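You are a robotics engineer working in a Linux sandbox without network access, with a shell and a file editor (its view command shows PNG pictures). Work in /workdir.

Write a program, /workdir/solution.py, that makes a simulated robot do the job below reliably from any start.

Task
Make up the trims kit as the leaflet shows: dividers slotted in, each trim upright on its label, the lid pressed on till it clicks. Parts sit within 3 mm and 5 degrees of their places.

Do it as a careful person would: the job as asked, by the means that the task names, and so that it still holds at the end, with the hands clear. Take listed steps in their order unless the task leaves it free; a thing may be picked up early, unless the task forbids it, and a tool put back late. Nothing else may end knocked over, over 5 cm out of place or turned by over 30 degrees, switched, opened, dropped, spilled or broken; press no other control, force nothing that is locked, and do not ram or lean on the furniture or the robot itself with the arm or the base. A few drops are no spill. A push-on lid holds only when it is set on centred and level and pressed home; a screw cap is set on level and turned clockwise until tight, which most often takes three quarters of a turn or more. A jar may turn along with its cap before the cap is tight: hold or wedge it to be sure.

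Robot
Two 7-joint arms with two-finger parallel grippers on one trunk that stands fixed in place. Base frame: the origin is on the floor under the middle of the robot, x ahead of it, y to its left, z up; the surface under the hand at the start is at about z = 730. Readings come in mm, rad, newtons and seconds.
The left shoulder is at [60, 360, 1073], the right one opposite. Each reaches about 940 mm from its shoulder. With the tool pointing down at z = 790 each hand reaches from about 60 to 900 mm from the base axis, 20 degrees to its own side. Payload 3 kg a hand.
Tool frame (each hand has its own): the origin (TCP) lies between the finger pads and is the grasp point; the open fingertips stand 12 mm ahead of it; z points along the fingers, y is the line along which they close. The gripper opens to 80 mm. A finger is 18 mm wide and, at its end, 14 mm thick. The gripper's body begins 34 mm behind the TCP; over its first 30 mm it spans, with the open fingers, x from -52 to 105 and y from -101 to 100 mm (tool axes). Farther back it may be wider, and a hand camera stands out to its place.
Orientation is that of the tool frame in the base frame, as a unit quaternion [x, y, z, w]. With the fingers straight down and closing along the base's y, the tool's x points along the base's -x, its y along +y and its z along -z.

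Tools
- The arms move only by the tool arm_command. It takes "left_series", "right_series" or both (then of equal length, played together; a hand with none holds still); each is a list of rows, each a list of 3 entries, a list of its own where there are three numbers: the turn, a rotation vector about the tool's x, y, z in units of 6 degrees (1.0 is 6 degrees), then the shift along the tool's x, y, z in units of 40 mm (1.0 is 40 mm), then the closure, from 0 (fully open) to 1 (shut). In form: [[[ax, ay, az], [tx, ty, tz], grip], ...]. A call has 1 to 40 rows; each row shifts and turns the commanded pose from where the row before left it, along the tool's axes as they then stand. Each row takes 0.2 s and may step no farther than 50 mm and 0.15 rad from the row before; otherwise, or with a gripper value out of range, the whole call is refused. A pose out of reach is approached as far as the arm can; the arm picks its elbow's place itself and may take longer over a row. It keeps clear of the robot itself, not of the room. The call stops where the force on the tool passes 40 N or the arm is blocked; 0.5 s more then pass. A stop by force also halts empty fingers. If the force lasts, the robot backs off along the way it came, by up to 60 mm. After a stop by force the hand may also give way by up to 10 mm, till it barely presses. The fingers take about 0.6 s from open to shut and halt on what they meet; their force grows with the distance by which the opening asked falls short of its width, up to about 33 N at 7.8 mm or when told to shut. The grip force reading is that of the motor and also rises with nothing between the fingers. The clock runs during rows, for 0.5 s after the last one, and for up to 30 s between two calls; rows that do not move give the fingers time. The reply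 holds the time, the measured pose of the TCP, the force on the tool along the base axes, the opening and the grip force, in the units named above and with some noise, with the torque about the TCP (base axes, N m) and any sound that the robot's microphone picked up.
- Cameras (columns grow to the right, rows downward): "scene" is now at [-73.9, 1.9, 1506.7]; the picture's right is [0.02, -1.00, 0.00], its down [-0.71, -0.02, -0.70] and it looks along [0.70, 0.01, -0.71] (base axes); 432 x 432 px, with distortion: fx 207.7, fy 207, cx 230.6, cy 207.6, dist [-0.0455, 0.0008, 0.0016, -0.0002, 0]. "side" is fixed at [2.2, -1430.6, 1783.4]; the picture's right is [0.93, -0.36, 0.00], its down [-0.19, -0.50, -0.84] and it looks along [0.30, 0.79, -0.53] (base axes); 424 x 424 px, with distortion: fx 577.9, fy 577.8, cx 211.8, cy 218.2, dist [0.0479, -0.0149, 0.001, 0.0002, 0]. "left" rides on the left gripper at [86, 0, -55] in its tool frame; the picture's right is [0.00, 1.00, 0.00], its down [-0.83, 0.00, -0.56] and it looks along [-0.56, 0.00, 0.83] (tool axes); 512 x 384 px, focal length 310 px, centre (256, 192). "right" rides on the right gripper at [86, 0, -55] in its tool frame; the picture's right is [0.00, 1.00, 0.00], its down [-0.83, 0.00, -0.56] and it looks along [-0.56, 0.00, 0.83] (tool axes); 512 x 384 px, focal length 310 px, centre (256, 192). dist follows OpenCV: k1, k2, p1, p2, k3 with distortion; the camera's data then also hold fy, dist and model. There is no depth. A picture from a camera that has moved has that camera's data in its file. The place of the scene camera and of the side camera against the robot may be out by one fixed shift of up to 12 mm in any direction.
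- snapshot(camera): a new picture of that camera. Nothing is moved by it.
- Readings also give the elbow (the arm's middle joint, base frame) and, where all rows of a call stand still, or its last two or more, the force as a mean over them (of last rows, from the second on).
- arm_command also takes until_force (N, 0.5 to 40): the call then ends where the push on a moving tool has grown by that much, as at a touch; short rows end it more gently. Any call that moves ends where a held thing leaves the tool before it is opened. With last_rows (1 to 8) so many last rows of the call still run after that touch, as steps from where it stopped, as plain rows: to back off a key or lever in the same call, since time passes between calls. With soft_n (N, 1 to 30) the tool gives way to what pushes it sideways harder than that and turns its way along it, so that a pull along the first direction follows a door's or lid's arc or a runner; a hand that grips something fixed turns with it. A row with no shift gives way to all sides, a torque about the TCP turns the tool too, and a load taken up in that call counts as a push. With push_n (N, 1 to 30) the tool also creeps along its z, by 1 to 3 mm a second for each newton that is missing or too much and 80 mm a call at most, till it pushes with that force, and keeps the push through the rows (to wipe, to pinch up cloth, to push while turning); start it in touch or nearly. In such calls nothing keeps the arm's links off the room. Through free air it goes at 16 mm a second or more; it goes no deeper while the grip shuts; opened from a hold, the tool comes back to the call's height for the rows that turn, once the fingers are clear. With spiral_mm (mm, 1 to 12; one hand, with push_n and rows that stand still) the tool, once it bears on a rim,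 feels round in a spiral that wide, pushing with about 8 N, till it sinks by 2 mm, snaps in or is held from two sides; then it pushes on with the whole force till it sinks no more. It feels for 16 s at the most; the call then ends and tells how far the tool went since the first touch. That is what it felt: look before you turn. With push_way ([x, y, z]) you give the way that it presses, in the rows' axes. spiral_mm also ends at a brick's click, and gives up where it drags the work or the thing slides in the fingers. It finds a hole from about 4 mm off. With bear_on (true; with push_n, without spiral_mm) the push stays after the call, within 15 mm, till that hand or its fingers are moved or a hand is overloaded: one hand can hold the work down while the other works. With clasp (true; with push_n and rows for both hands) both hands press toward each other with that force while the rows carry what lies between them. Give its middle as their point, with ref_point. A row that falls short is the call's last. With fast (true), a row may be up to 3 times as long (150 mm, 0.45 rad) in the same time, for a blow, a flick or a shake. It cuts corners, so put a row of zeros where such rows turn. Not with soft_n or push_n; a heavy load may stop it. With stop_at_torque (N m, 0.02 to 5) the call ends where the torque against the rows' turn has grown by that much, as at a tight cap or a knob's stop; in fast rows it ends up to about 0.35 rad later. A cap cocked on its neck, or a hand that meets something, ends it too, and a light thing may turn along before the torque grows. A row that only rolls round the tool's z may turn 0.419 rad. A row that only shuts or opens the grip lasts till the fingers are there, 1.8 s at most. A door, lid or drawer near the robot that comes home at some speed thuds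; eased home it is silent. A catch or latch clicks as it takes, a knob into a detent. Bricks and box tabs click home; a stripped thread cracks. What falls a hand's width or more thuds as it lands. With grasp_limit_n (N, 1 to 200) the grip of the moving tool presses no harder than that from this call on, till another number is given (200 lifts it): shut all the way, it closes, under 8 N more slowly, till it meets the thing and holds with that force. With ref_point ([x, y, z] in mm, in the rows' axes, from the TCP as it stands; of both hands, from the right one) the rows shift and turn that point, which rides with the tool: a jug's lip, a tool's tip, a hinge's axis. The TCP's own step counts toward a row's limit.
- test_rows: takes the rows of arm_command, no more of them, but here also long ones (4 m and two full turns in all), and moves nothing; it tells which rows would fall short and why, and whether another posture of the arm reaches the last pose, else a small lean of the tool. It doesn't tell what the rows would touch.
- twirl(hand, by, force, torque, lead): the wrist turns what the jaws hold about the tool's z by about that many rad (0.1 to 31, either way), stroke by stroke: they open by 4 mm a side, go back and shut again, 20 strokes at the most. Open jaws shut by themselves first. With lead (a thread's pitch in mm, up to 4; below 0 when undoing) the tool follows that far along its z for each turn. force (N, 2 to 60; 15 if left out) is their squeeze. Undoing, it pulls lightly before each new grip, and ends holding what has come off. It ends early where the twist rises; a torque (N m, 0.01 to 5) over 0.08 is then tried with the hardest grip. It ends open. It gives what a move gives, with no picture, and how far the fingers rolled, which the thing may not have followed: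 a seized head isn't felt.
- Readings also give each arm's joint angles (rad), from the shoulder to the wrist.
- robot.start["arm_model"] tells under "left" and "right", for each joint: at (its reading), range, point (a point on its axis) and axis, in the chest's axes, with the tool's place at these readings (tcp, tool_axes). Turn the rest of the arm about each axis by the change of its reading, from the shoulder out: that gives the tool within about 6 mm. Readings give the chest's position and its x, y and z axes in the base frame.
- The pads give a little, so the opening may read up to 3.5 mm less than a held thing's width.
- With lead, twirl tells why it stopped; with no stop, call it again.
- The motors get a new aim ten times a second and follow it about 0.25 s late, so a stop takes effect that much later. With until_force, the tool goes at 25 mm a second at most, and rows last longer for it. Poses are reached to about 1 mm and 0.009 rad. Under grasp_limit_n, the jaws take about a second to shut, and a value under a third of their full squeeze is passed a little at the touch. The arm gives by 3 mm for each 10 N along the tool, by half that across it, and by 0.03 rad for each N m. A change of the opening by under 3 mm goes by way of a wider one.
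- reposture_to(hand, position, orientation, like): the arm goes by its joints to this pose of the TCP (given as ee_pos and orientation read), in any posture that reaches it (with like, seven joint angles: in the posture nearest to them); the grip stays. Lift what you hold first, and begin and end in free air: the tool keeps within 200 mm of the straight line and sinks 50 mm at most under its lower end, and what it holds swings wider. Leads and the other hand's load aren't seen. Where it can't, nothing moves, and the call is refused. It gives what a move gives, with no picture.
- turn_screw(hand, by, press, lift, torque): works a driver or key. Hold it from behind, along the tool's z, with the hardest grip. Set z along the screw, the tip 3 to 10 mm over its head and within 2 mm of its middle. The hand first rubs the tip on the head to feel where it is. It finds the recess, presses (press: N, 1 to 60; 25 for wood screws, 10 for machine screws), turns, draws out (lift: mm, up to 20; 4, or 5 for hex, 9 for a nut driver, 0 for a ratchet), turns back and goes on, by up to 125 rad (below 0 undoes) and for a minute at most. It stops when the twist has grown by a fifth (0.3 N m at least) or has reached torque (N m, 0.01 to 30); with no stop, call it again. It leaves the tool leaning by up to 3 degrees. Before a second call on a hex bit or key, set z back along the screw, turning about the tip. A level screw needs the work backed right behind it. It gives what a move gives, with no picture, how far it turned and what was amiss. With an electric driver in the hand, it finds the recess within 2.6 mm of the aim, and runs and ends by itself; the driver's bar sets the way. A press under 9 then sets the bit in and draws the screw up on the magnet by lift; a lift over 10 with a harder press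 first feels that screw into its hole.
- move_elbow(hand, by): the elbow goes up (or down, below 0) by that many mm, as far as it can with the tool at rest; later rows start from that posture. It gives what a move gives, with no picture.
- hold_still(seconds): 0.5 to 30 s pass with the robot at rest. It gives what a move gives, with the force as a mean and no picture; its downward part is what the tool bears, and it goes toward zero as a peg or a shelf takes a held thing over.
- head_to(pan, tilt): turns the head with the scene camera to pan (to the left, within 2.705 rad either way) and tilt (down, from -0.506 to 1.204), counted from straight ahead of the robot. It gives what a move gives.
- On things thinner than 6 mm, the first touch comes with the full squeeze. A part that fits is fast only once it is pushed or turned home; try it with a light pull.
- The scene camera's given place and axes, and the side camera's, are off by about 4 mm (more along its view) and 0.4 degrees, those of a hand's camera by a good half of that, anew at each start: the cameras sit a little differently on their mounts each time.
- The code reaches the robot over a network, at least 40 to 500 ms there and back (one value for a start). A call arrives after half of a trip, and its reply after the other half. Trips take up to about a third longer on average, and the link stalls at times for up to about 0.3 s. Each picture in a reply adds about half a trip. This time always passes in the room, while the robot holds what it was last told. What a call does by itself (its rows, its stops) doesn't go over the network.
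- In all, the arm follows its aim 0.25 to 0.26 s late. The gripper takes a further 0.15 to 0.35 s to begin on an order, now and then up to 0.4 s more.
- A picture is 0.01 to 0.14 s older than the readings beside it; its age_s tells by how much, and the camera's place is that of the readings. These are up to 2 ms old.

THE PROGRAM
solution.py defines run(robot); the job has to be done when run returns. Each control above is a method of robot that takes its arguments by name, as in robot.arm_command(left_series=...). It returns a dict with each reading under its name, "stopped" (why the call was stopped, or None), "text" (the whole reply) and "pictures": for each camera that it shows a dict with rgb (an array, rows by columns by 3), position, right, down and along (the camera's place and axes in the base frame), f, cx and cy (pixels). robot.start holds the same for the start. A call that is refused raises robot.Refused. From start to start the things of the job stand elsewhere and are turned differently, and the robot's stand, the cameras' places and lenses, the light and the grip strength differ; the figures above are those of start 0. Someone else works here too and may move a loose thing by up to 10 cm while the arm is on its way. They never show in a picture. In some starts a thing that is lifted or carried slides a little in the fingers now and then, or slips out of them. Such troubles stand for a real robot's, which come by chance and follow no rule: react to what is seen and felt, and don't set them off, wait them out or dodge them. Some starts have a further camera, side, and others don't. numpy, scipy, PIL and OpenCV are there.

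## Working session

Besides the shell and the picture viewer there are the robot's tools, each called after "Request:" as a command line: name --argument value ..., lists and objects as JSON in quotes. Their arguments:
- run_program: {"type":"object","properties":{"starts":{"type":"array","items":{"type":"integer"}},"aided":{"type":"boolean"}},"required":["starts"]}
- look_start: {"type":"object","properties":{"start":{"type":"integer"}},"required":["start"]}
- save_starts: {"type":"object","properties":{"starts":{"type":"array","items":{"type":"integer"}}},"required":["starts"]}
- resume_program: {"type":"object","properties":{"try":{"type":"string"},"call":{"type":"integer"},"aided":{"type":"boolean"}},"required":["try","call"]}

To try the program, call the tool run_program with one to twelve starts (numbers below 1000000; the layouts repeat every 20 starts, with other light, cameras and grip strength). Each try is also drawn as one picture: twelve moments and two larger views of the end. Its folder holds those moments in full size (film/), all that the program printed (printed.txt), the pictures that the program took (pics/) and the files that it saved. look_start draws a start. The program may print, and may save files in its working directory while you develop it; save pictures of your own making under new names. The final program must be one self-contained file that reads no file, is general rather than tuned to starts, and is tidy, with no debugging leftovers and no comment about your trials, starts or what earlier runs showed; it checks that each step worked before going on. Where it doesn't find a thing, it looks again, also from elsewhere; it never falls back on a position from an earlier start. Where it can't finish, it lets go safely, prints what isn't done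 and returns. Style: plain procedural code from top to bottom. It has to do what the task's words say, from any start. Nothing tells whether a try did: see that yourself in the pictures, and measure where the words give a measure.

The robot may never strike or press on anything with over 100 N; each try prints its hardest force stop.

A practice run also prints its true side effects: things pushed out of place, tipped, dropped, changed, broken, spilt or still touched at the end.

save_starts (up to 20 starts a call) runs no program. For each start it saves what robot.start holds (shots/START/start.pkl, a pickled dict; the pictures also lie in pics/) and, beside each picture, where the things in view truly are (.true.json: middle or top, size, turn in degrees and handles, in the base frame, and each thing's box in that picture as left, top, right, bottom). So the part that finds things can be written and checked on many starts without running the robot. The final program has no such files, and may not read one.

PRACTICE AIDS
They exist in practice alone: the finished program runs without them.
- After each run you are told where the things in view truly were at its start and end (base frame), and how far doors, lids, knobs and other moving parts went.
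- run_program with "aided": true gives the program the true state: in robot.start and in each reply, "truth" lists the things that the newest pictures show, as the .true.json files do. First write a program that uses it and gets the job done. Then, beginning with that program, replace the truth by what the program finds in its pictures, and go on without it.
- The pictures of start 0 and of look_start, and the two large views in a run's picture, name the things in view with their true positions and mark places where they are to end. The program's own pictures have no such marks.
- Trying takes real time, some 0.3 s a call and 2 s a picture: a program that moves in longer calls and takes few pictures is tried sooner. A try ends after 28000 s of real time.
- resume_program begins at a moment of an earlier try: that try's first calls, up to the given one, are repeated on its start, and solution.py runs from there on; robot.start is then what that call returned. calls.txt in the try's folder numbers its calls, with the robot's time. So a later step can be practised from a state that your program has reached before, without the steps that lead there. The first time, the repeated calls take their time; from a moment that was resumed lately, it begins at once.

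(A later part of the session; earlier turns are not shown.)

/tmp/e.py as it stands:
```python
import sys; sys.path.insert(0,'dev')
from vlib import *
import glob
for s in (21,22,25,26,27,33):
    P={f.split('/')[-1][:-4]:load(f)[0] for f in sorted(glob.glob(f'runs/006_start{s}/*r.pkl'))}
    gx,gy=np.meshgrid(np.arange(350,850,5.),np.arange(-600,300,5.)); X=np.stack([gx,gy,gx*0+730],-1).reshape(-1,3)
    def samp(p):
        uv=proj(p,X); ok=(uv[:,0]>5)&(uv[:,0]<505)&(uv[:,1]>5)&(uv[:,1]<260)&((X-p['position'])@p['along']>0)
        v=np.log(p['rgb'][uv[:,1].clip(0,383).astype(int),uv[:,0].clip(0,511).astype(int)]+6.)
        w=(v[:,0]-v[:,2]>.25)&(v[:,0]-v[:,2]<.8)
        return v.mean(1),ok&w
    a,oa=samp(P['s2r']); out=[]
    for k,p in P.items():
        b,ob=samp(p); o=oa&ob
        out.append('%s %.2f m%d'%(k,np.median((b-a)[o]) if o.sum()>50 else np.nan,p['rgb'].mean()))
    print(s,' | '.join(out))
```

```bash
cd /workdir && cat src/4_room.py src/5_handling.py
```

```text
# ---------------------------------------------------------------- keeping clear of things

def block(x0, x1, y0, y1, z0, z1, pitch=1000.0):
    """Points on the surface of a box; just its corners unless a pitch is given."""
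    spans = ((x0, x1), (y0, y1), (z0, z1))
    grid = np.stack(np.meshgrid(*(np.linspace(a, b, 2 + int(abs(b - a) / pitch)) for a, b in spans)), axis=-1).reshape(-1, 3)
    return grid[(grid[:, :, None] == np.array(spans)).any(axis=(1, 2))]


def finger_blocks(gap, margin=0.0, pitch=1000.0):
    parts = ((9, 14.3, -5, TIP), (10, 21, -16, -5), (12, 26, -34, -16))
    return [block(-half - margin, half + margin, side * (gap / 2 - margin / 2), side * (gap / 2 + thick + margin),
                  back, front + margin, pitch) for half, thick, back, front in parts for side in (1, -1)]


BODY = np.concatenate([block(-22, 22, -101, 101, -50, -34, 14), block(-32, 32, -103, 103, -100, -50, 22),
                       block(-52, -28, -17, 17, -80, -44, 13), block(70, 107, -22, 22, -85, -46, 13),
                       block(30, 70, -20, 20, -85, -56, 20), block(-48, 48, -48, 48, -250, -100, 45)])


def hand_points(gap, load=None):
    """Points on the hand and on what it holds, in the tool frame."""
    parts = [BODY, *finger_blocks(gap, pitch=8.0)]
    if load:
        (a, b, c) = load.thing.half
        parts.append(load.p + block(-a, a, -b, b, -c, c, max(a, b) / 5 + 6) @ load.R.T)
    return np.concatenate(parts)


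def standing_about(job, *but):
    """The things outside the case whose place is known, other than these and the one in the hand."""
    left_out = (*but, job.load and job.load.thing)
    return [thing for thing in job.things
            if thing.p is not None and not thing.lost and not thing.home and all(thing is not one for one in left_out)]


def clearance(things, points, places, turns):
    """For each tool pose, how far the points stay from the table and the things."""
    world = (places[:, None] + points @ turns.transpose(0, 2, 1)).astype(np.float32)
    room = world[..., 2].min(axis=1) - TABLE
    for thing in things:
        near = np.flatnonzero(distance_to(thing, places) < 260)
        low = world[near, :, 2].min(axis=0, initial=np.inf) < thing.p[2] + np.abs(thing.R[2]) @ thing.half + 45
        if low.any():
            room[near] = np.minimum(room[near], distance_to(thing, world[near][:, low]).min(axis=1))
    return room


def take_turn(job, hand):
    """One hand works at a time; the other one gets out of its way."""
    if job.busy not in (None, hand):
        park(job, job.busy)
    job.busy = hand


def travel(job, hand, p, R):
    """Go up, across above everything and down to the pose."""
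    take_turn(job, hand)
    start = tool(job, hand)
    load = job.load if job.load and job.load.hand == hand else None
    points = hand_points(gap_of(job, hand), load)
    for height in range(835, 1000, 25):
        over_start, over_goal = (np.r_[place[:2], max(height, place[2])] for place in (start[0], p))
        across = line(hand, (over_start, start[1]), (over_goal, R), 32.0 if load else 44.0)
        places, turns = (np.array(column) for column in zip(*across))
        lowest = (places[:, 2:] + turns[:, 2] @ points.T).min()
        if lowest > RIM + 12 and clearance(standing_about(job), points, places, turns).min() > 12:
            break
    up = line(hand, start, (over_start, start[1]), 25.0) if over_start[2] > start[0][2] else []
    down = line(hand, (over_goal, R), (p, R), 25.0) if over_goal[2] > p[2] else []
    play(job, {hand: up + across + down})


def elbow_swing(job, hand):
    return abs(job.reply[hand + "_joint angles"][2])


def park(job, hand):
    """Take the hand aside and, if its elbow has wandered round, give the arm its easy posture again."""
    travel(job, hand, PARKED[hand], DOWN)
    if elbow_swing(job, hand) > 0.7 and np.linalg.norm(tool(job, hand)[0] - PARKED[hand]) < 50:
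        with suppress(job.robot.Refused):
            job.reply = job.robot.reposture_to(hand=hand, position=PARKED[hand].tolist(), orientation=[0, 1, 0, 0], like=PARKED_JOINTS)
    job.busy = None


# ---------------------------------------------------------------- looking

def aim_view(job, view):
    """Give the view its camera's place, from the tool's pose and the camera's mount as far as it is known."""
    (p, R), mount = view.tool, job.mount[view.hand]
    view.eye = p + R @ (CAMERA_PLACE + mount[:3])
    view.axes = CAMERA_AXES @ (R @ rotation(np.radians(mount[3:]))).T
    return view


def photograph(job, hand):
    picture = job.robot.snapshot(camera=hand)["pictures"][hand]
    rgb = np.asarray(picture["rgb"])
    return aim_view(job, SimpleNamespace(hand=hand, rgb=rgb, focal=picture["f"], centre=(np.array(rgb.shape[1::-1]) - 1) / 2,
                                         tool=tool(job, hand), gap=gap_of(job, hand)))


def prepare(job, view, target=None):
    """Make the picture ready for matching, without the fingers, their load and trims that may hide the target."""
    blockers = finger_blocks(view.gap, 2.5)
    if job.load and job.load.hand == view.hand and target is not job.load.thing:
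        blockers += [job.load.p + corners @ job.load.R.T for corners in job.load.thing.opaque]
    blockers = [view.tool[0] + corners @ view.tool[1].T for corners in blockers]
    if target and not (job.load and target is job.load.thing):
        blockers += [other.p + other.opaque[0] @ other.R.T for other in standing_about(job, target) if other.shape.turned
                     and 30 < (other.p - view.eye) @ view.axes[2] < (target.p - view.eye) @ view.axes[2]]
    return develop(view, job.wood[view.hand], blockers)


def look(job, hand, target=None):
    return prepare(job, photograph(job, hand), target)


def survey(job):
    """Pictures of the whole table from both hands."""
    if job.busy:
        park(job, job.busy)
    views = []
    for x, pitch, right_y, left_y in ((420, 15, -480, 160), (420, 15, -160, 480), (560, 10, 0, 570),
                                      (560, 10, -320, 280), (710, 0, -480, 160), (710, 0, -160, 480)):
        goals = {hand: (np.array([x, y, 985.0]), turned(Y, pitch) @ DOWN) for hand, y in zip(HANDS, (left_y, right_y))}
        play(job, {hand: line(hand, tool(job, hand), goal, 44.0) for hand, goal in goals.items()})
        views += [photograph(job, hand) for hand in HANDS]
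    play(job, {hand: line(hand, tool(job, hand), (PARKED[hand], DOWN), 44.0) for hand in HANDS})
    for hand in HANDS:
        middles = [tones_of(view.rgb)[60:260, 60:450, 1:].reshape(-1, 2) for view in views if view.hand == hand]
        job.wood.setdefault(hand, np.median(np.concatenate(middles), axis=0))
    job.survey = [prepare(job, view) for view in views]
    return job.survey


def look_at(job, hand, target, distance, wrist=0.0, slant=15.0):
    """A picture of the target from about that far, with the wrist turned and the sight line slanted by about so many degrees."""
    leans = np.radians([(a, b) for a in range(-36, 37, 9) for b in range(-36, 37, 9) if np.hypot(a, b) < 42])
    options = [(attitude(easy_yaw(hand, target) + np.radians(wrist * share), lean), distance + more,
                (1 - share) * 90 + np.degrees(np.linalg.norm(lean)) * 0.6 + more / 4)
               for lean in leans for share in (1, 0.6, 0) for more in (0, 50, 110)]
    turns, distances, cost = (np.array(column) for column in zip(*options))
    sight = turns @ CAMERA_AXES[2]
    places = target - sight * distances[:, None] - turns @ CAMERA_PLACE
    cost += np.abs(np.degrees(np.arccos(-sight[:, 2])) - slant)
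    usable = np.flatnonzero(within_reach(hand, places, turns, 10) & (places[:, 2] > RIM + 55) & (places[:, 2] < 1030))
    points = hand_points(gap_of(job, hand), job.load if job.load and job.load.hand == hand else None)
    for i in usable[np.argsort(cost[usable])][:40]:
        if clearance(standing_about(job), points, places[i:i + 1], turns[i:i + 1])[0] > 30 and arm_can(job, hand, [(places[i], turns[i])]):
            travel(job, hand, places[i], turns[i])
            return [look(job, hand)]
    return []


def convincing(job, views, thing, fit, doubt=0.0):
    """Whether the fit is good, and no trim of the same make has tones that suit it better by more than `doubt`."""
    rivals = [match(views, other.shape, fit.p[None], fit.R[None], 0)[1][0] - doubt for other in job.things
              if other is not thing and other.shape.turned and np.array_equal(other.half, thing.half)]
    return fit.edges > 0.36 and fit.tones > max([0.22] + rivals) and fit.share > 0.12


def borne_out(job, thing, fit):
    """False if the fit has a trim tilted, or at the wrong height, where the boards leave it only one level to rest on."""
    if not thing.shape.turned or any(board.p is None for board in job.boards):
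        return True
    beyond = min((np.abs((fit.p - board.p) @ board.R) - board.half)[:2].max() for board in job.boards)
    level = BOARD if beyond < 0 else TABLE
    return abs(beyond) < 25 or any(abs(tilt_of(fit.R) - tilt) < 4 and abs(fit.p[2] - level - height) < 2 for tilt, height in thing.rests)


def recognise(job, thing, views):
    """Bring the thing's pose up to date from these views, wherever it is in them; False if it isn't there."""
    def best():
        return max(fits, key=lambda fit: fit.quality * (1 if borne_out(job, thing, fit) else 0.7))

    near = showing(views, thing, thing.p) if thing.p is not None and not thing.lost else []
    fits = [fit for fit in refit(near, thing, (thing.p, thing.R)) if convincing(job, near, thing, fit, 0.1)] if near else []
    if not fits or np.linalg.norm(best().p - thing.p) > (6 if thing.shape.turned else 2.5):
        others = [other for other in standing_about(job, thing) if (other.name == "board") == (thing.name == "board")]
        fits += [fit for fit in search(views, thing, others) if convincing(job, showing(views, thing, fit.p), thing, fit)]
    if fits:
        thing.p, thing.R, thing.lost = best().p, best().R, False
    return bool(fits)


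def find_again(job, hand, thing):
    """Look for a thing that isn't where it was: from above its last place, then all over the table."""
    thing.lost = True
    for wrist in (0, 100, -100) if thing.p is not None else ():
        if recognise(job, thing, look_at(job, hand, thing.p, 310, wrist, 33)):
            return
    if not recognise(job, thing, survey(job)):
        raise Mishap(f"the {thing.name} is nowhere to be seen")


def calibrate(job):
    """Work out how each camera sits on its hand, from how the case appears from several sides."""
    case, views = job.case, list(job.survey)
    for _ in range(3):
        for hand in HANDS:
            for wrist in (100, 0, -100):
                views += look_at(job, hand, case.p - 20 * Z, 220, wrist * SIDE[hand])
        sights = []
        for view in showing(views, case, case.p):
            fit = polish([view], case.shape, (case.p, case.R), (3.5, 3.5, 3, 0.4, 0.4, 0.8), blurs=(3, 3) + (2,) * 4 + (1,) * 4 + (0,) * 12)
            if fit.share > 0.5 and fit.edges > 0.55:
                sights.append((view, view.axes @ (fit.p - view.eye), view.axes @ fit.R, fit.share * 220 / np.linalg.norm(fit.p - view.eye)))

        def misfit(unknowns):
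            job.mount = dict(zip(HANDS, unknowns[:12].reshape(2, 6)))
            p, R = case.p + np.r_[unknowns[12:14], 0], turned(Z, unknowns[14]) @ case.R
            errors = [0.2 * unknowns[:12] / np.tile(np.repeat([2.5, 0.25], 3), 2)]
            for view, seen_p, seen_R, weight in sights:
                aim_view(job, view)
                errors += [weight * (view.eye + seen_p @ view.axes - p), weight * np.degrees(rotvec(view.axes.T @ seen_R @ R.T)) * (1, 1, 2)]
            return np.concatenate(errors)

        solved = least_squares(misfit, np.zeros(15)).x
        errors = misfit(solved)
        counts = [sum(view.hand == hand and not any(view is old for old in job.survey) for view, *_ in sights) for hand in HANDS]
        if np.abs(errors).max() < 1.0 and min(counts) >= 1 and sum(counts) >= 4:
            case.p, case.R = case.p + np.r_[solved[12:14], 0], turned(Z, solved[14]) @ case.R
            for view in job.survey:
                aim_view(job, view)
            return
        job.mount = {hand: np.zeros(6) for hand in HANDS}
        find_again(job, job.busy, case)
        views = []
    raise Mishap("the cameras could not be checked against the case")


def take_stock(job):
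    """Find the case, check the cameras on it, and then find everything else, the plainest things first."""
    survey(job)
    if not recognise(job, job.case, job.survey):
        find_again(job, "right", job.case)
    recognise(job, job.leaflet, job.survey)
    calibrate(job)
    for thing in job.things:
        if thing is not job.case:
            recognise(job, thing, job.survey)


# ---------------------------------------------------------------- picking up and putting down

HOVER = 55.0


def in_case(job, x, y, z):
    return np.r_[(job.case.p + job.case.R @ (x, y, 0))[:2], z]


def nearest_hand(thing):
    return "left" if thing.p is not None and thing.p[1] > 0 else "right"


def best_plan(job, options, hands, ignore=None, load=None):
    """The cheapest option that a hand can reach, from a hover behind it, without touching anything."""
    if not options:
        return None
    places, turns, gaps, cost = (np.array([getattr(option, key) for option in options]) for key in ("p", "R", "gap", "cost"))
    reach = np.array([[hand in option.hands for option in options] & within_reach(hand, places, turns)
                      & within_reach(hand, places - HOVER * turns[..., 2], turns) for hand in hands])
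    room = np.zeros(len(options))
    for gap in np.unique(gaps):
        some = np.flatnonzero((gaps == gap) & reach.any(axis=0))
        room[some] = clearance(standing_about(job, ignore), hand_points(gap), places[some], turns[some])
    cost = np.array([cost - 2 * room.clip(0, 14) + 0.06 * degrees_between(turns, tool(job, hand)[1]) + 12 * (hand != job.busy)
                     + 4 * np.abs(twist(hand, places, turns)) + 15 * ~within_reach(hand, places, turns, 20) for hand in hands])
    cost[~(reach & (room > 2))] = np.inf
    for _ in range(12):
        h, i = np.unravel_index(cost.argmin(), cost.shape)
        if np.isinf(cost[h, i]):
            break
        if arm_can(job, hands[h], [(places[i] - HOVER * turns[i][:, 2], turns[i]), (places[i], turns[i])]):
            options[i].hand = hands[h]
            return options[i]
        cost[h, (degrees_between(turns, turns[i]) < 12) & (np.linalg.norm(places - places[i], axis=1) < 70)] = np.inf
    return None


def option(p, R, gap, cost=0.0, hands=HANDS, **more):
    return SimpleNamespace(p=p, R=R, gap=gap, cost=cost, hands=hands, **more)


def hover_over(job, thing, grasps):
    """Choose a grasp and hover behind it until a fresh look finds the thing where that grasp expects it."""
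    last = None
    for _ in range(7):
        if thing.lost or thing.p is None:
            find_again(job, nearest_hand(thing), thing)
            last = None
        plan = best_plan(job, grasps(job, thing), HANDS, ignore=thing)
        if not plan:
            thing.lost = True
            raise Mishap(f"no hand can get at the {thing.name}")
        if last and last.hand == plan.hand and np.linalg.norm(plan.p - last.p) < 14 and degrees_between(plan.R, last.R) < 20:
            return plan
        travel(job, plan.hand, plan.p - HOVER * plan.R[:, 2], plan.R)
        set_gap(job, plan.hand, plan.gap)
        thing.lost = not recognise(job, thing, [look(job, plan.hand, thing)])
        last = plan
    raise Mishap(f"the {thing.name} could not be pinned down")


def pick_up(job, thing, grasps):
    """Take the thing and lift it; job.load then tells how it sits in the hand."""
    if job.busy and elbow_swing(job, job.busy) > 1.4:
        park(job, job.busy)
    plan = hover_over(job, thing, grasps)
    hand, back = plan.hand, -HOVER * plan.R[:, 2]
    set_gap(job, hand, plan.gap)
    glide(job, hand, plan.p + 0.65 * back, plan.R)
    if not steer(job, hand, plan.p, plan.R, until_force=4) and np.linalg.norm(tool(job, hand)[0] - plan.p) > 2.5:
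        shift(job, hand, back)
        raise Mishap(f"the fingers met something on the way to the {thing.name}")
    set_gap(job, hand, 0)
    if not max(0.5 * thing.width, thing.width - 4.5) < gap_of(job, hand) < thing.width + 2:
        set_gap(job, hand, plan.gap)
        shift(job, hand, back)
        raise Mishap(f"the fingers did not close on the {thing.name}")
    p, R = tool(job, hand)
    held_R = R.T @ (thing.R @ turned(X, 180) if getattr(plan, "other_end", False) else thing.R)
    pitch = turned(Y, np.degrees(np.arctan2(-held_R[0, 2], -held_R[2, 2])))
    square = pitch @ DOWN @ turned(Z, 180 * (held_R[1, 1] < 0))
    job.load = SimpleNamespace(hand=hand, thing=thing, p=R.T @ (thing.p - p) * (1, 0, 1), R=square, plan=plan)
    shift(job, hand, 12 * Z, 4.0)
    return plan


def feel_load(job, view):
    """Measure from the picture how the load really sits between the fingers, unless it shows only a thin edge."""
    load = job.load
    if load.thing.width < 5:
        return
    p, R = view.tool
    prepare(job, view, load.thing)
    fits = []
    for loose in (0.4, 1.5, 3.5):
        spread = (1.5 * loose, 0.3, 1.5 * loose, 0, loose * min(2.5, 70 / load.thing.half.max()), 0)
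        fits.append(polish([view], load.thing.shape, (p + R @ load.p, R @ load.R), spread, R, (3, 3, 2, 2, 2, 2) + (1,) * 7))
    fit = max(fits, key=lambda one: one.merit + 0.08 * (one is fits[0]))
    seen_p, seen_R = R.T @ (fit.p - p), R.T @ fit.R
    if fit.edges > 0.3 and (np.linalg.norm(seen_p - load.p) > 2.5 or degrees_between(seen_R, load.R) > 3):
        load.p, load.R = seen_p, seen_R


def let_go(job, gap):
    """Open the fingers, note where the thing is left and draw back along the tool."""
    load, job.load = job.load, None
    p, R = tool(job, load.hand)
    load.thing.p, load.thing.R = p + R @ load.p, R @ load.R
    set_gap(job, load.hand, gap)
    start = tool(job, load.hand)
    clear, hover = ((start[0] - far * R[:, 2], R) for far in (21, HOVER))
    play(job, {load.hand: line(load.hand, start, clear, 6.0) + line(load.hand, clear, hover, 20.0)})


def put_back(job):
    """Set the load down where it was taken from."""
    plan = job.load.plan
    travel(job, plan.hand, plan.p + 45 * Z, plan.R)
    glide(job, plan.hand, plan.p - 3 * Z, plan.R, 5.0, until_force=6)
    let_go(job, plan.gap)


def hover_over_case(job, tool_poses):
    """Carry the load over the case until a fresh look finds the case unmoved; then the tool pose to aim for."""
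    load = job.load
    for _ in range(5):
        poses = [pose for pose in tool_poses() if within_reach(load.hand, *pose)]
        if not poses:
            put_back(job)
            raise Mishap("the case has got out of reach")
        p, R = min(poses, key=lambda pose: abs(twist(load.hand, *pose) - 0.5 * twist(load.hand, *tool(job, load.hand))))
        lowest = (hand_points(gap_of(job, load.hand), load) @ R[2]).min()
        travel(job, load.hand, np.r_[p[:2], RIM + 12 - lowest], R)
        view = photograph(job, load.hand)
        feel_load(job, view)
        if not recognise(job, job.case, [prepare(job, view)]):
            find_again(job, load.hand, job.case)
            continue
        aim = min(tool_poses(), key=lambda pose: degrees_between(pose[1], R))
        if np.linalg.norm((aim[0] - p)[:2]) < 10 and degrees_between(aim[1], R) < 5:
            return aim
    raise Mishap("the case could not be pinned down")


def poses_to_set(job, x, y, z, yaw):
    """The two tool poses that put the load level at that place of the case, either way round."""
    turns = [job.case.R @ turned(Z, yaw + half_turn) @ job.load.R.T for half_turn in (0, 180)]
    return [(in_case(job, x, y, z) - R @ job.load.p, R) for R in turns]


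def fingertips_onto(job, hand, top, force):
    """Bring the shut fingers straight down on a point until they push with that force; the height where they stop."""
    turns = [job.case.R @ turned(Z, yaw) @ DOWN for yaw in (0, 90, 180, 270)]
    R = min(turns, key=lambda R: degrees_between(R, tool(job, hand)[1]) + 360 * ~within_reach(hand, top + TIP * Z, R))
    travel(job, hand, np.r_[top[:2], RIM + 45], R)
    set_gap(job, hand, 0)
    if steer(job, hand, np.r_[top[:2], max(top[2], DIVIDER_TOP) + TIP + 9], R, until_force=5):
        glide(job, hand, top + (TIP - 4) * Z, R, 3.0, until_force=force)
    return tool(job, hand)[0][2] - TIP
```

```bash
cd /workdir && cat src/6_job.py src/z_dev.py; cat dev/e.py dev/sub.py dev/digest.py
```

```text
# ---------------------------------------------------------------- the case

def case_in_reach(job, offset, spare):
    """Whether, with the case shifted so, some hand reaches every cell, and the hand by the rack every slot."""
    def reaches(hand, x, y, spare):
        p = in_case(job, x, y, DIVIDER_TOP) + offset
        return within_reach(hand, p, attitude(easy_yaw(hand, p)), spare)

    return (all(reaches(nearest_hand(job.lid), x, y, spare) for x in SLOTS for y in (-15, 15))
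            and all(any(reaches(hand, x, y, spare) for hand in HANDS) for x in CELL_X for y in (-CELL_Y, CELL_Y)))


def rim_grasps(job, case):
    places = [(x, y, 0) for x in (-91, -30, 30, 91) for y in (-67.5, 67.5)] + [(x, y, 90) for x in (-123.5, 123.5) for y in (-33, 33)]
    return [option(in_case(job, x, y, RIM + TIP - 6), case.R @ turned(Z, yaw + half_turn) @ DOWN, 18.0, np.hypot(x, y) / 8)
            for x, y, yaw in places for half_turn in (0, 180)]


def draw_case_near(job):
    """If part of the case is out of reach, slide it closer by its rim, the shortest way that is free."""
    case = job.case
    if case_in_reach(job, np.zeros(3), 4):
        return
    plan = hover_over(job, case, rim_grasps)
    skirt = case.p + block(-125, 125, -69, 69, -22, -10, 10) @ case.R.T
    others = standing_about(job, case)
    allowed = [min(8.0, distance_to(other, skirt).min() - 0.5) for other in others]
    for offset in sorted((np.array([x, y, 0.0]) for x in range(-200, 1, 10) for y in range(-200, 201, 10)), key=np.linalg.norm):
        swept = skirt + np.linspace(0, 1, 15)[:, None, None] * offset
        if (case_in_reach(job, offset, 18) and within_reach(plan.hand, plan.p + offset, plan.R)
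                and all(distance_to(other, swept).min() > least for other, least in zip(others, allowed))):
            break
    else:
        raise Mishap("the case is out of reach and there is no free way to slide it closer")
    if glide(job, plan.hand, plan.p, plan.R, 5.0, until_force=4):
        set_gap(job, plan.hand, 0)
        if gap_of(job, plan.hand) > 1.5:
            shift(job, plan.hand, offset, 5.0, until_force=7)
            case.p = case.p + (tool(job, plan.hand)[0] - plan.p) * (1, 1, 0)
    set_gap(job, plan.hand, plan.gap)
    shift(job, plan.hand, HOVER * Z)
    if not recognise(job, case, [look(job, plan.hand)]):
        find_again(job, plan.hand, case)
    if not case_in_reach(job, np.zeros(3), 4):
        raise Mishap("the case did not come along")


# ---------------------------------------------------------------- the dividers

def divider_grasps(job, divider):
    """From above; a short one a little off its middle, so that the fingers miss the long one that it crosses."""
    turns = [divider.R @ turned(Z, half_turn) @ DOWN for half_turn in (0, 180)]
    hands = [hand for hand in HANDS if within_reach(hand, job.case.p, attitude(easy_yaw(hand, job.case.p)))]
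    along = 13.5 if divider.slot[1] else 0
    return [option(divider.p + 15 * Z + along * R[:, 0], R, gap, 18 - gap, hands) for R in turns for gap in (17.0, 11.0)]


def slot_divider(job, divider):
    """Lower the divider into its slot by feel; one that stops short goes back to be taken up afresh."""
    x, yaw = divider.slot
    if not job.load:
        draw_case_near(job)
        pick_up(job, divider, divider_grasps)
    hand = job.load.hand
    p, R = hover_over_case(job, lambda: poses_to_set(job, x, 0, CASE_FLOOR + 20, yaw))
    steer(job, hand, np.r_[p[:2], tool(job, hand)[0][2]], R)
    glide(job, hand, p - 6 * Z, R, 5.0, until_force=9)
    proud = tool(job, hand)[0][2] - p[2]
    if proud > 12:
        put_back(job)
        raise Mishap(f"the {divider.name} does not go into its slot")
    let_go(job, 12)
    divider.p, divider.home = in_case(job, x, 0, CASE_FLOOR + 20), True
    job.case.shape = case_shape([one.slot for one in job.dividers if one.home])
    if abs(proud) > 1.5:
        press_divider(job, hand, divider)
    return True


def press_divider(job, hand, divider):
    """Press a divider down near both ends and feel whether its top is then at the right height."""
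    x, yaw = divider.slot
    for _ in range(2):
        heights = [fingertips_onto(job, hand, in_case(job, x + along * (yaw == 0), along * (yaw != 0), DIVIDER_TOP), 10)
                   for along in (0.7 * divider.half[0], -0.7 * divider.half[0])]
        shift(job, hand, 40 * Z)
        if np.abs(np.array(heights) - DIVIDER_TOP).max() < 1.5:
            return
    job.faults.append(f"the {divider.name} is not right down in its slot")


# ---------------------------------------------------------------- the trims

# The fingers fit a cell only at this angle to its sides, and only down to this height round the widest trims.
CELL_ANGLE = 39.5
LOWEST_TIP = CASE_FLOOR + 28.5


def cell_of(job, trim, z):
    return in_case(job, CELL_X[trim.cell[0]], CELL_Y * trim.cell[1], z)


def cell_turns(job):
    return [job.case.R @ turned(Z, yaw + half_turn) @ DOWN for yaw in (CELL_ANGLE, -CELL_ANGLE) for half_turn in (0, 180)]


def lowest_tip(trim):
    return LOWEST_TIP - (17 - trim.half[0]) * 0.7


def hands_for_cell(job, trim):
    return [hand for hand in HANDS if any(within_reach(hand, cell_of(job, trim, DIVIDER_TOP), R) for R in cell_turns(job))]


def trim_grasps(job, trim):
    """Grasps by the top that can go straight into the cell, and deeper or slanted ones for a stop on the way."""
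    radius, _, top = trim.half
    upright = tilt_of(trim.R) < 1
    placers = hands_for_cell(job, trim)
    lap = max(6.5, CASE_FLOOR + 2 * top - lowest_tip(trim))
    axis = trim.R[:, 2]
    level = turned(Z, 0 if upright else np.degrees(np.arctan2(axis[1], axis[0]))) @ turned(Y, tilt_of(trim.R))
    options = []
    for other_end in (False, True) if trim.two_ended and tilt_of(trim.R) > 60 else (False,):
        frame = level @ turned(X, 180 * other_end)
        for spin in turned(Z, np.arange(0, 360, 15.0)):
            for slant in (0, 10, -10, 20, -20, 30, -30, 38, -38, 45, -45, 60, -60, 75, -75, 90, -90, 105, -105, 120, -120):
                R = frame @ spin @ DOWN @ turned(Y, -slant)
                if R[2, 2] > -0.6 or abs(R[2, 1]) > (0.4 if tilt_of(trim.R) < 60 else 0.1):
                    continue
                cost = 100 + 100 * (abs(slant) > 45) + 0.4 * tilt_of(-R) + 0.4 * abs(slant) + 40 * abs(R[2, 1])
                for gap, cramp in ((2 * radius + 18, 0), (2 * radius + 9, 14)):
                    options += [option(trim.p + (top - 11) * frame[:, 2] - back * R[:, 2], R, gap, cost + cramp + back,
                                       other_end=other_end, direct=False) for back in (0, 4, 8)]
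                    if upright and slant == 0:
                        options.append(option(trim.p + (top - lap + TIP) * Z, R, gap, cramp, placers, direct=True))
    return options


def free_spots(job, trim):
    """Bare places on the table within easy reach of a hand that can fill the trim's cell."""
    spots = np.array([(x, y, TABLE + 10) for x in range(370, 700, 30) for y in range(-390, 421, 30)])
    room = np.min([distance_to(other, spots) for other in standing_about(job)], axis=0)
    easy = np.any([np.linalg.norm((spots - shoulder(hand))[:, :2], axis=1) < 680 for hand in hands_for_cell(job, trim)], axis=0)
    cost = 0.1 * np.linalg.norm(spots - job.case.p, axis=1) + 0.03 * np.linalg.norm(spots - tool(job, job.load.hand)[0], axis=1) - room.clip(0, 90)
    ranked = [(spots[i], cost[i]) for i in np.argsort(cost) if easy[i] and room[i] > 35]
    return [(spot, cost) for spot, cost in ranked[:70] if min(wood_share(job.survey, spot, radius) for radius in (15, 45)) > 0.75]


def ways_to_set_down(job, trim, spots):
    """Tool poses that stand the held trim on a spot, or else lay it with its top toward the robot."""
    load = job.load
    slant = np.degrees(np.arctan2(-load.R[0, 2], -load.R[2, 2]))
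    options = []
    for tilt, extra in ((0, 0), (4, 8), (8, 16), (12, 28), (16, 45), (90, 150)):
        pitch = slant - np.sign(slant) * tilt
        for yaw in range(0, 360, 30) if abs(pitch) < 52 and (tilt <= abs(slant) or tilt == 90) else ():
            R = turned(Z, yaw) @ DOWN @ turned(Y, -pitch)
            axis = R @ load.R[:, 2]
            height = TABLE + abs(axis[2]) * trim.half[2] + np.hypot(*axis[:2]) * trim.half[0]
            facing = 40 * axis[0] if tilt == 90 else 25 * -R[0, 2]
            options += [option(np.r_[spot[:2], height] - R @ load.p, R, 2 * trim.half[0] + 20, cost + extra + facing, spot=spot)
                        for spot, cost in spots]
    return options


def set_down(job, trim):
    """Put the held trim on a free spot, upright if the grasp allows, so that it can be taken up afresh."""
    hand = job.load.hand
    shift(job, hand, 40 * Z)
    feel_load(job, photograph(job, hand))
    spots = free_spots(job, trim)
    for _ in range(4):
        plan = best_plan(job, ways_to_set_down(job, trim, [one for one in spots if within_reach(
            hand, one[0], attitude(easy_yaw(hand, one[0])), 30)][:12]), [hand])
        if not plan:
            break
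        travel(job, hand, plan.p + 60 * Z, plan.R)
        view = photograph(job, hand)
        feel_load(job, view)
        if wood_share([prepare(job, view)], plan.spot, 28) > 0.7:
            glide(job, hand, plan.p + 12 * Z, plan.R)
            glide(job, hand, plan.p - 5 * Z, plan.R, 2.5, until_force=2.5)
            return let_go(job, plan.gap)
        spots = [one for one in spots if np.linalg.norm(one[0] - plan.spot) > 70]
    put_back(job)
    raise Mishap(f"there is no room to set the {trim.name} down")


def lower_into_cell(job, trim):
    """Stand the held trim on its label; False, with the trim still held, if it sits too badly in the fingers."""
    load, hand = job.load, job.load.hand
    p, R = hover_over_case(job, lambda: [(cell_of(job, trim, DIVIDER_TOP), R) for R in cell_turns(job)])
    foot = R @ (load.p - trim.half[2] * load.R[:, 2])
    height = max(CASE_FLOOR + 0.7 - foot[2], lowest_tip(trim) + TIP)
    if tilt_of(R @ load.R) > 7 or np.linalg.norm(foot[:2]) > 4 or height + foot[2] > CASE_FLOOR + 11:
        return False
    leeway = 1.0 + 0.7 * (17 - trim.half[0])
    p = np.r_[p[:2] - foot[:2] * min(1.0, leeway / np.linalg.norm(foot[:2])), height]
    steer(job, hand, np.r_[p[:2], max(height, RIM + TIP) + 4], R, until_force=3)
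    steer(job, hand, p, R, until_force=3)
    if tool(job, hand)[0][2] + foot[2] > CASE_FLOOR + 12:
        shift(job, hand, 45 * Z, 8.0)
        raise Mishap(f"the {trim.name} met something on the way into its cell")
    let_go(job, max(gap_of(job, hand) + 3.3, 2 * trim.half[0] + 1.2 + leeway))
    trim.home = True
    return True


def off_label(job, trim, views):
    """How far the trim stands from the middle of its label, or None if it isn't seen upright in its cell."""
    middle = cell_of(job, trim, CASE_FLOOR + trim.half[2])
    fit = max((polish(views, trim.in_cell, (middle, np.eye(3)), (loose, loose, 0, 0, 0, 0)) for loose in (1.5, 6)),
              key=lambda one: one.merit)
    return fit.p - middle if fit.edges > 0.3 and fit.tones > 0.15 else None


def centre_on_label(job, trim):
    """Check the trim from above and, while it is off the middle of its label, slide it with a fingertip."""
    off = np.zeros(3)
    for wrist in (0, 0, 90, -90, 45, -45):
        placers = hands_for_cell(job, trim) or [nearest_hand(job.case)]
        hand = job.busy if job.busy in placers else placers[0]
        if off is not None and np.linalg.norm(tool(job, hand)[0] - cell_of(job, trim, RIM + 45)) < 30:
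            views = [look(job, hand)]
        else:
            views = look_at(job, hand, cell_of(job, trim, DIVIDER_TOP), 170, wrist)
        if not recognise(job, job.case, views):
            find_again(job, hand, job.case)
            views = []
        off = off_label(job, trim, views)
        if off is not None and np.linalg.norm(off) < 1.7:
            return True
        if off is not None:
            fingertips_onto(job, hand, cell_of(job, trim, CASE_FLOOR + 2 * trim.half[2]) + off, 2)
            p, R = tool(job, hand)
            play(job, {hand: [(p, R)] * 3 + line(hand, (p, R), (p - off, R), 0.6) + [(p - off, R)] * 2}, push_n=2.5)
            shift(job, hand, (RIM + 45 - p[2]) * Z, 8.0)
    return False


def place_trim(job, trim):
    """One move with the trim: into its cell if it can go straight there, else to a better place."""
    if not trim.home:
        if not job.load:
            draw_case_near(job)
            pick_up(job, trim, trim_grasps)
        if not (job.load.plan.direct and lower_into_cell(job, trim)):
            set_down(job, trim)
            return False
    centre_on_label(job, trim)
    return True


def check_trims(job, case):
    """Look over the filled case, and closely at any trim that seems to be off its label."""
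    hand = nearest_hand(case)
    views = look_at(job, hand, case.p, 230, slant=10)
    if not recognise(job, case, views):
        find_again(job, hand, case)
        return False
    offs = [off_label(job, trim, views) for trim in job.trims]
    for trim, off in zip(job.trims, offs):
        if (off is None or np.linalg.norm(off) > 2) and not centre_on_label(job, trim):
            job.faults.append(f"the {trim.name} does not stand squarely on its label")
    return True


# ---------------------------------------------------------------- the lid

def lid_grasps(job, lid):
    """Across the handle, leaning no more than the reach calls for."""
    options = []
    for half_turn in (0, 180):
        for pitch in range(-28, 29, 4):
            for roll in range(-18, 19, 3):
                R = lid.R @ turned(Z, half_turn) @ DOWN @ turned(Y, pitch) @ turned(X, roll)
                rise = 11.5 + 9 * abs(np.sin(np.radians(pitch))) + 28 * abs(np.sin(np.radians(roll)))
                options.append(option(lid.p + rise * lid.R[:, 2], R, 32.0, 2 * abs(pitch) + 5 * abs(roll)))
    return options


def press_lid_on(job, lid):
    if not job.load:
        draw_case_near(job)
        pick_up(job, lid, lid_grasps)
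    hand = job.load.hand
    for turn, x, y in ((0, 0, 0), (0, 0, 0), (0.6, 0, 0), (-0.6, 0, 0), (0, 1.5, 0), (0, -1.5, 0), (0, 0, 1.5), (0, 0, -1.5)):
        p, R = hover_over_case(job, lambda: poses_to_set(job, x, y, RIM - 6 + lid.half[2], turn))
        steer(job, hand, p + 9 * Z, R)
        shift(job, hand, -14 * Z, 2.0, until_force=6)
        if tool(job, hand)[0][2] > p[2] + 2.2:
            continue
        for force in (28, 34):
            shift(job, hand, -16 * Z, 2.0, until_force=force)
            if any(word in job.reply["text"] for word in ("snap", "click")):
                let_go(job, 40)
                lid.home = True
                return True
    put_back(job)
    raise Mishap("the lid does not click on")


# ---------------------------------------------------------------- the whole job

def new_job(robot):
    job = SimpleNamespace(robot=robot, reply=robot.start, grip=dict.fromkeys(HANDS, 0.0), load=None, busy=None, wood={},
                          mount={hand: np.zeros(6) for hand in HANDS}, survey=[], faults=[])
    job.case = new_thing("case", (125, 69, 26), case_shape([]), [(0, 26)], supports=(TABLE,), seeds=2000)
    job.leaflet, job.lid = leaflet_thing(), lid_thing()
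    job.dividers = [divider_thing("long divider", 121, SLOTS, (0, 0))] + [divider_thing("short divider", 65, (), (x, 90)) for x in SLOTS]
    job.trims = [trim_thing(name, make, colour, (column, row)) for name, make, colour, column, row in KIT]
    small = sorted(job.trims + [trim_thing(*spare, None) for spare in SPARES], key=lambda trim: -np.hypot(*TONES[trim.colour][2:]))
    job.boards = [board_thing(), board_thing()]
    job.things = [job.case, job.leaflet, job.lid, *job.dividers, *job.boards, *small]
    return job


def persist(job, step, thing):
    """Repeat a step until it says that it is done; False after too many mishaps, with the hand empty."""
    mishaps = 0
    for _ in range(12):
        try:
            if step(job, thing):
                return True
        except (Mishap, job.robot.Refused) as mishap:
            print(f"{mishap}; trying again")
            mishaps += 1
            if mishaps == 5:
                break
    if job.load:
        put_back(job)
    return False


def run(robot):
    job = new_job(robot)
    try:
        take_stock(job)
        if all(persist(job, slot_divider, divider) for divider in job.dividers):
            if all([persist(job, place_trim, trim) for trim in job.trims]):
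                persist(job, check_trims, job.case)
                persist(job, press_lid_on, job.lid)
    except (Mishap, robot.Refused) as mishap:
        print(f"Stopping: {mishap}")
    try:
        if job.load:
            put_back(job)
        if job.busy:
            park(job, job.busy)
    except (Mishap, robot.Refused) as mishap:
        print(f"The hand could not be taken clear: {mishap}")
    job.faults += [f"the {thing.name} is not in place" for thing in job.dividers + job.trims + [job.lid] if not thing.home]
    print("Not done: " + "; ".join(job.faults) if job.faults else "The kit is made up and the lid has clicked on.")


# ================= development hooks
import pickle, time, os
np.set_printoptions(suppress=True, precision=1, linewidth=200)
_LIMIT = 1500; _T0 = time.time()
_D = SimpleNamespace(n=0, job=None, truth={}, depth=0, f=open('log.txt', 'w', buffering=1))
def _log(*a): print('%5.0f' % (_D.job.reply['t'] if _D.job else 0), ' ' * _D.depth, *a, file=_D.f)
def _true(name, p, R=None):
    key = {'case': 'trims case', 'lid': 'trims case lid', 'board': 'trims kit parts board'}.get(name, name)
    c = [t for t in _D.truth.get('now', []) if (key == t['name'] or (name != 'case' and key in t['name']))]
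    if not c or p is None: return ''
    t = min(c, key=lambda t: np.linalg.norm(p - t['centre']))
    if R is not None: return 'TRUE %s tilt %s' % (R.T @ (t['centre'] - p), t['tilt'])
    return 'ERR %s tilt %s yaw %s' % (p - t['centre'], t['tilt'], t['yaw'])
def _wrap(name, after=None, before=None):
    fn = globals()[name]
    def w(*a, **k):
        if before: before(*a, **k)
        _D.depth += bool(before)
        try: r = fn(*a, **k)
        finally: _D.depth -= bool(before)
        if after: after(r, *a, **k)
        return r
    globals()[name] = w
def _yaw(R): return np.degrees(np.arctan2(R[1, 0], R[0, 0]))
def _newjob(job, robot):
    _D.job = job
    class Spy:
        start = robot.start; Refused = robot.Refused
        def __getattr__(self, n):
            def call(**k):
                r = getattr(robot, n)(**k)
                if r.get('t', 0) > _LIMIT: raise RuntimeError('dev time limit')
                if n == 'snapshot': _D.truth['now'] = r.get('truth') or []; _D.truth.setdefault('all', []).extend(_D.truth['now'])
                if n == 'reposture_to': _log('REPOSTURE', k['hand'], r[k['hand'] + '_joint angles'], r['stopped'])
                if n == 'test_rows' and 'fall short' in r['text']: _log('TEST', r['text'][:200])
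                if n == 'arm_command':
                    x = [l for l in r['text'].split('\n') if not l.startswith(('left_', 'right_', 'chest', 'head', 't:')) and 'joints allow' not in l and 'stops so far' not in l and 'by as much as was asked' not in l]
                    if x: _log('REPLY', x)
                    if r['stopped']: h = 'left' if 'left_series' in k else 'right'; _log('stop', h, r[h + '_ee_pos'], r[h + '_force'], 'gap', r[h + '_finger_gap'])
                return r
            return call
    job.robot = Spy()
_wrap('new_job', _newjob)
def _photo(v, job, hand):
    _D.n += 1; v.n = _D.n
    L = job.load
    pickle.dump(dict(jpg=cv2.imencode('.png', v.rgb)[1], hand=hand, focal=v.focal, tool=v.tool, gap=v.gap, truth=_D.truth['now'], mount=job.mount, wood=dict(job.wood),
        load=L and (L.hand, L.thing.name, L.p, L.R), things=[(t.name, t.p, t.R, t.home) for t in job.things]), open('v%03d.pkl' % _D.n, 'wb'))
_wrap('photograph', _photo)
_F = {}
def _conv(r, job, views, thing, fit, *a): _F.setdefault(id(thing), []).append((-fit.quality, 'e%.2f t%.2f s%.2f%s' % (fit.edges, fit.tones, fit.share, '' if r else ' x')))
_wrap('convincing', _conv)
def _rec(r, job, thing, views):
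    if len(views) > 1: _D.truth['now'] = _D.truth['all'][:400]
    _log('see', thing.name, [v.n for v in views][:2], r, thing.p, '' if thing.p is None else 'tilt %.0f yaw %.1f' % (tilt_of(thing.R), _yaw(thing.R)), [x[1] for x in sorted(_F.pop(id(thing), []))[:2]], _true(thing.name, thing.p))
_wrap('recognise', _rec)
_wrap('calibrate', lambda r, job: _log('mount', {h: np.round(m, 2).tolist() for h, m in job.mount.items()}, job.case.p))
_wrap('best_plan', lambda r, job, o, *a, **k: _log('plan', len(o), r and (r.hand, r.p, 'lean %.0f gap %.0f cost %.0f' % (tilt_of(-r.R), r.gap, r.cost), getattr(r, 'direct', ''))))
def _pitch(R): return np.degrees(np.arctan2(-R[0, 2], -R[2, 2]))
_wrap('pick_up', lambda r, job, t, g: _log('held', t.name, gap_of(job, r.hand), job.load.p, 'pitch %.1f' % _pitch(job.load.R)))
_P = []
_wrap('polish', lambda r, *a, **k: (_P.append(r), _P.__delitem__(slice(0, -3))))
def _feel0(job, v): _D.was = job.load.p, job.load.R
def _feel(r, job, v):
    L = job.load; p, R = v.tool; tr = _true(L.thing.name, p + R @ _D.was[0], R)
    if L.thing.width < 5: return _log('inhand', v.n, tr)
    f = max(_P, key=lambda one: one.merit + 0.08 * (one is _P[0]))
    _log('inhand', v.n, _D.was[0], 'pitch %.1f' % _pitch(_D.was[1]), 'SEEN', R.T @ (f.p - p) - _D.was[0], '%.1f m%.2f' % (_pitch(R.T @ f.R) - _pitch(_D.was[1]), f.merit), 'TAKEN' * (L.p is not _D.was[0]), 'gap', v.gap, tr)
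_wrap('feel_load', _feel, _feel0)
_wrap('travel', lambda r, job, hand, p, R: (elbow_swing(job, hand) > 1.0 or np.linalg.norm(tool(job, hand)[0] - p) > 4) and _log('JOINTS', hand, job.reply[hand + '_joint angles'], 'short', tool(job, hand)[0] - p))
_wrap('let_go', None, lambda job, gap: _log('let go', tool(job, job.load.hand)[0], 'gap %.1f -> %.1f' % (gap_of(job, job.load.hand), gap)))
_wrap('off_label', lambda r, job, t, views: _log('off', t.name, [v.n for v in views], r, _true(t.name, cell_of(job, t, CASE_FLOOR + t.half[2]) + (0 if r is None else r))))
_wrap('fingertips_onto', lambda r, job, hand, top, f: _log('fingertips', top, '%.1f' % r))
for _n in ('slot_divider', 'place_trim', 'press_lid_on', 'find_again', 'set_down', 'put_back', 'check_trims'):
    _wrap(_n, None, (lambda n: lambda job, *a: _log(n.upper(), *[getattr(x, 'name', x) for x in a], 'cpu %.0f wall %.0f' % (time.process_time(), time.time() - _T0)))(_n))
_print = print
def print(*a, **k):
    if 'file' not in k: _log('PRINT', *a)
    _print(*a, **k)
"""Offline helpers on the real program's code."""
import sys, pickle, glob, importlib.util, numpy as np, cv2
from types import SimpleNamespace
src = ''.join(open(f).read() for f in sorted(glob.glob('/workdir/src/[1-9]_*.py')))
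exec(src, globals())
np.set_printoptions(suppress=True, precision=1, linewidth=200)
def load(run, n, hide_load=True):
    d = pickle.load(open(f'/workdir/runs/{run}/v{n:03d}.pkl', 'rb'))
    job = new_job(SimpleNamespace(start={}))
    job.mount, job.wood = d['mount'], d['wood']
    if not job.wood or n <= 18:
        last = pickle.load(open(sorted(glob.glob(f'/workdir/runs/{run}/v*.pkl'))[-1], 'rb'))
        job.mount, job.wood = last['mount'], last['wood']
    for t, (name, p, R, home) in zip(job.things, d['things']): t.p, t.R, t.home = p, R, home
    job.case.shape = case_shape([one.slot for one in job.dividers if one.home])
    if d['load']:
        h, name, p, R = d['load'][:4]
        cands = [t for t in job.things if t.name == name and not t.home]
        job.load = SimpleNamespace(hand=h, thing=cands[0], p=p, R=R)
    rgb = cv2.imdecode(d['jpg'], 1)
    v = aim_view(job, SimpleNamespace(hand=d['hand'], rgb=rgb, focal=d['focal'], centre=(np.array(rgb.shape[1::-1]) - 1) / 2, tool=d['tool'], gap=d['gap'], n=n, truth=d['truth']))
    return job, prepare(job, v, None if hide_load or not job.load else job.load.thing)
def thing(job, name): return next(t for t in job.things if t.name == name)
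def truth(v, name):
    key = {'case': 'trims case', 'lid': 'trims case lid'}.get(name, name)
    return [t for t in v.truth if key == t['name'] or (name != 'case' and key in t['name'])]
def draw(v, items, scale=2, crop=None):
    im = cv2.resize(v.rgb, None, fx=scale, fy=scale, interpolation=cv2.INTER_CUBIC)
    for shape, p, R, col in items:
        if shape.turned:
            e = R.T @ (v.eye - p); R = R @ rotation(Z * np.arctan2(e[1], e[0]))
        e = R.T @ (v.eye - p); n = shape.count
        face = np.maximum(*(((e - shape.points[:n]) * f[:n]).sum(1) for f in shape.faces)) > 0
        for u in pixels(v, p + shape.points[:n][face] @ R.T):
            cv2.circle(im, tuple(int(x) for x in np.clip((u + 0.5) * scale - 0.5, -999, 9999).round()), 1, col, -1)
    if crop is not None: x0, y0, x1, y1 = (int(c * scale) for c in crop); im = im[max(y0,0):y1, max(x0,0):x1]
    return im
def sheet(ims, cols=2, out='/workdir/v/m1.png'):
    h = max(i.shape[0] for i in ims); w = max(i.shape[1] for i in ims)
    rows = (len(ims) + cols - 1) // cols
    S = np.zeros((rows * h, cols * w, 3), np.uint8)
    for k, i in enumerate(ims): S[k // cols * h:k // cols * h + i.shape[0], k % cols * w:k % cols * w + i.shape[1]] = i
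    cv2.imwrite(out, S[..., ::-1])
if __name__ == '__main__':
    run = sys.argv[1]; ns = [int(a) for a in sys.argv[2:]]
    ims = []
    for n in ns:
        d = pickle.load(open(f'/workdir/runs/{run}/v{n:03d}.pkl', 'rb')); im = cv2.imdecode(d['jpg'], 1).copy()
        if len(ns) <= 2: im = cv2.resize(im, None, fx=1.5, fy=1.5, interpolation=cv2.INTER_CUBIC)
        cv2.putText(im, str(n), (4, 16), 0, 0.6, (255, 255, 0), 2); ims.append(im)
    sheet(ims, 2 if len(ims) <= 4 else 3)
def sub(f, a, b, n=1):
    import glob
    f = glob.glob('/workdir/src/%s*' % f)[0]
    s = open(f).read(); assert s.count(a) >= 1, (f, a); assert n == 0 or s.count(a) == n, (f, a, s.count(a)); open(f, 'w').write(s.replace(a, b))
def between(f, a, b, new):
    import glob
    f = glob.glob('/workdir/src/%s*' % f)[0]
    s = open(f).read(); i = s.index(a); j = s.index(b, i + 1) if b else len(s); open(f, 'w').write(s[:i] + new + s[j:])
import sys,re,glob,numpy as np
for d in sorted(glob.glob('/workdir/runs/%s_*'%sys.argv[1]),key=lambda s:int(s.split('start')[1])):
    try: L=open(d+'/log.txt').read().split('\n')
    except: continue
    print('==',d.split('/')[-1], 'set_downs',sum('SET_DOWN' in l for l in L),'drags',sum('fingertips' in l for l in L),'finds',sum('FIND_AGAIN' in l for l in L), [l for l in L if 'cpu' in l][-1].split('cpu')[1])
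    for l in L:
        nums=lambda key:np.array([float(x) for x in re.search(key+r' \[([^\]]*)\]',l).group(1).split()])
        show=any(k in l for k in('PRINT','REPLY','TAKEN','False [','TEST','PUT_BACK')) and 'kit is made' not in l and 'heard: snap' not in l
        if ' see ' in l and 'ERR' in l and 'leaflet' not in l and 'board' not in l: show|=np.linalg.norm(nums('ERR'))>2
        if 'inhand' in l and 'TRUE' in l: show|=np.linalg.norm(nums('TRUE'))>2.0
        if ' off ' in l: show|='None' in l or np.linalg.norm(nums('ERR')[:2])>1.3
        if show: print(re.sub(r' +',' ',l)[:int(sys.argv[2]) if len(sys.argv)>2 else 170])
```

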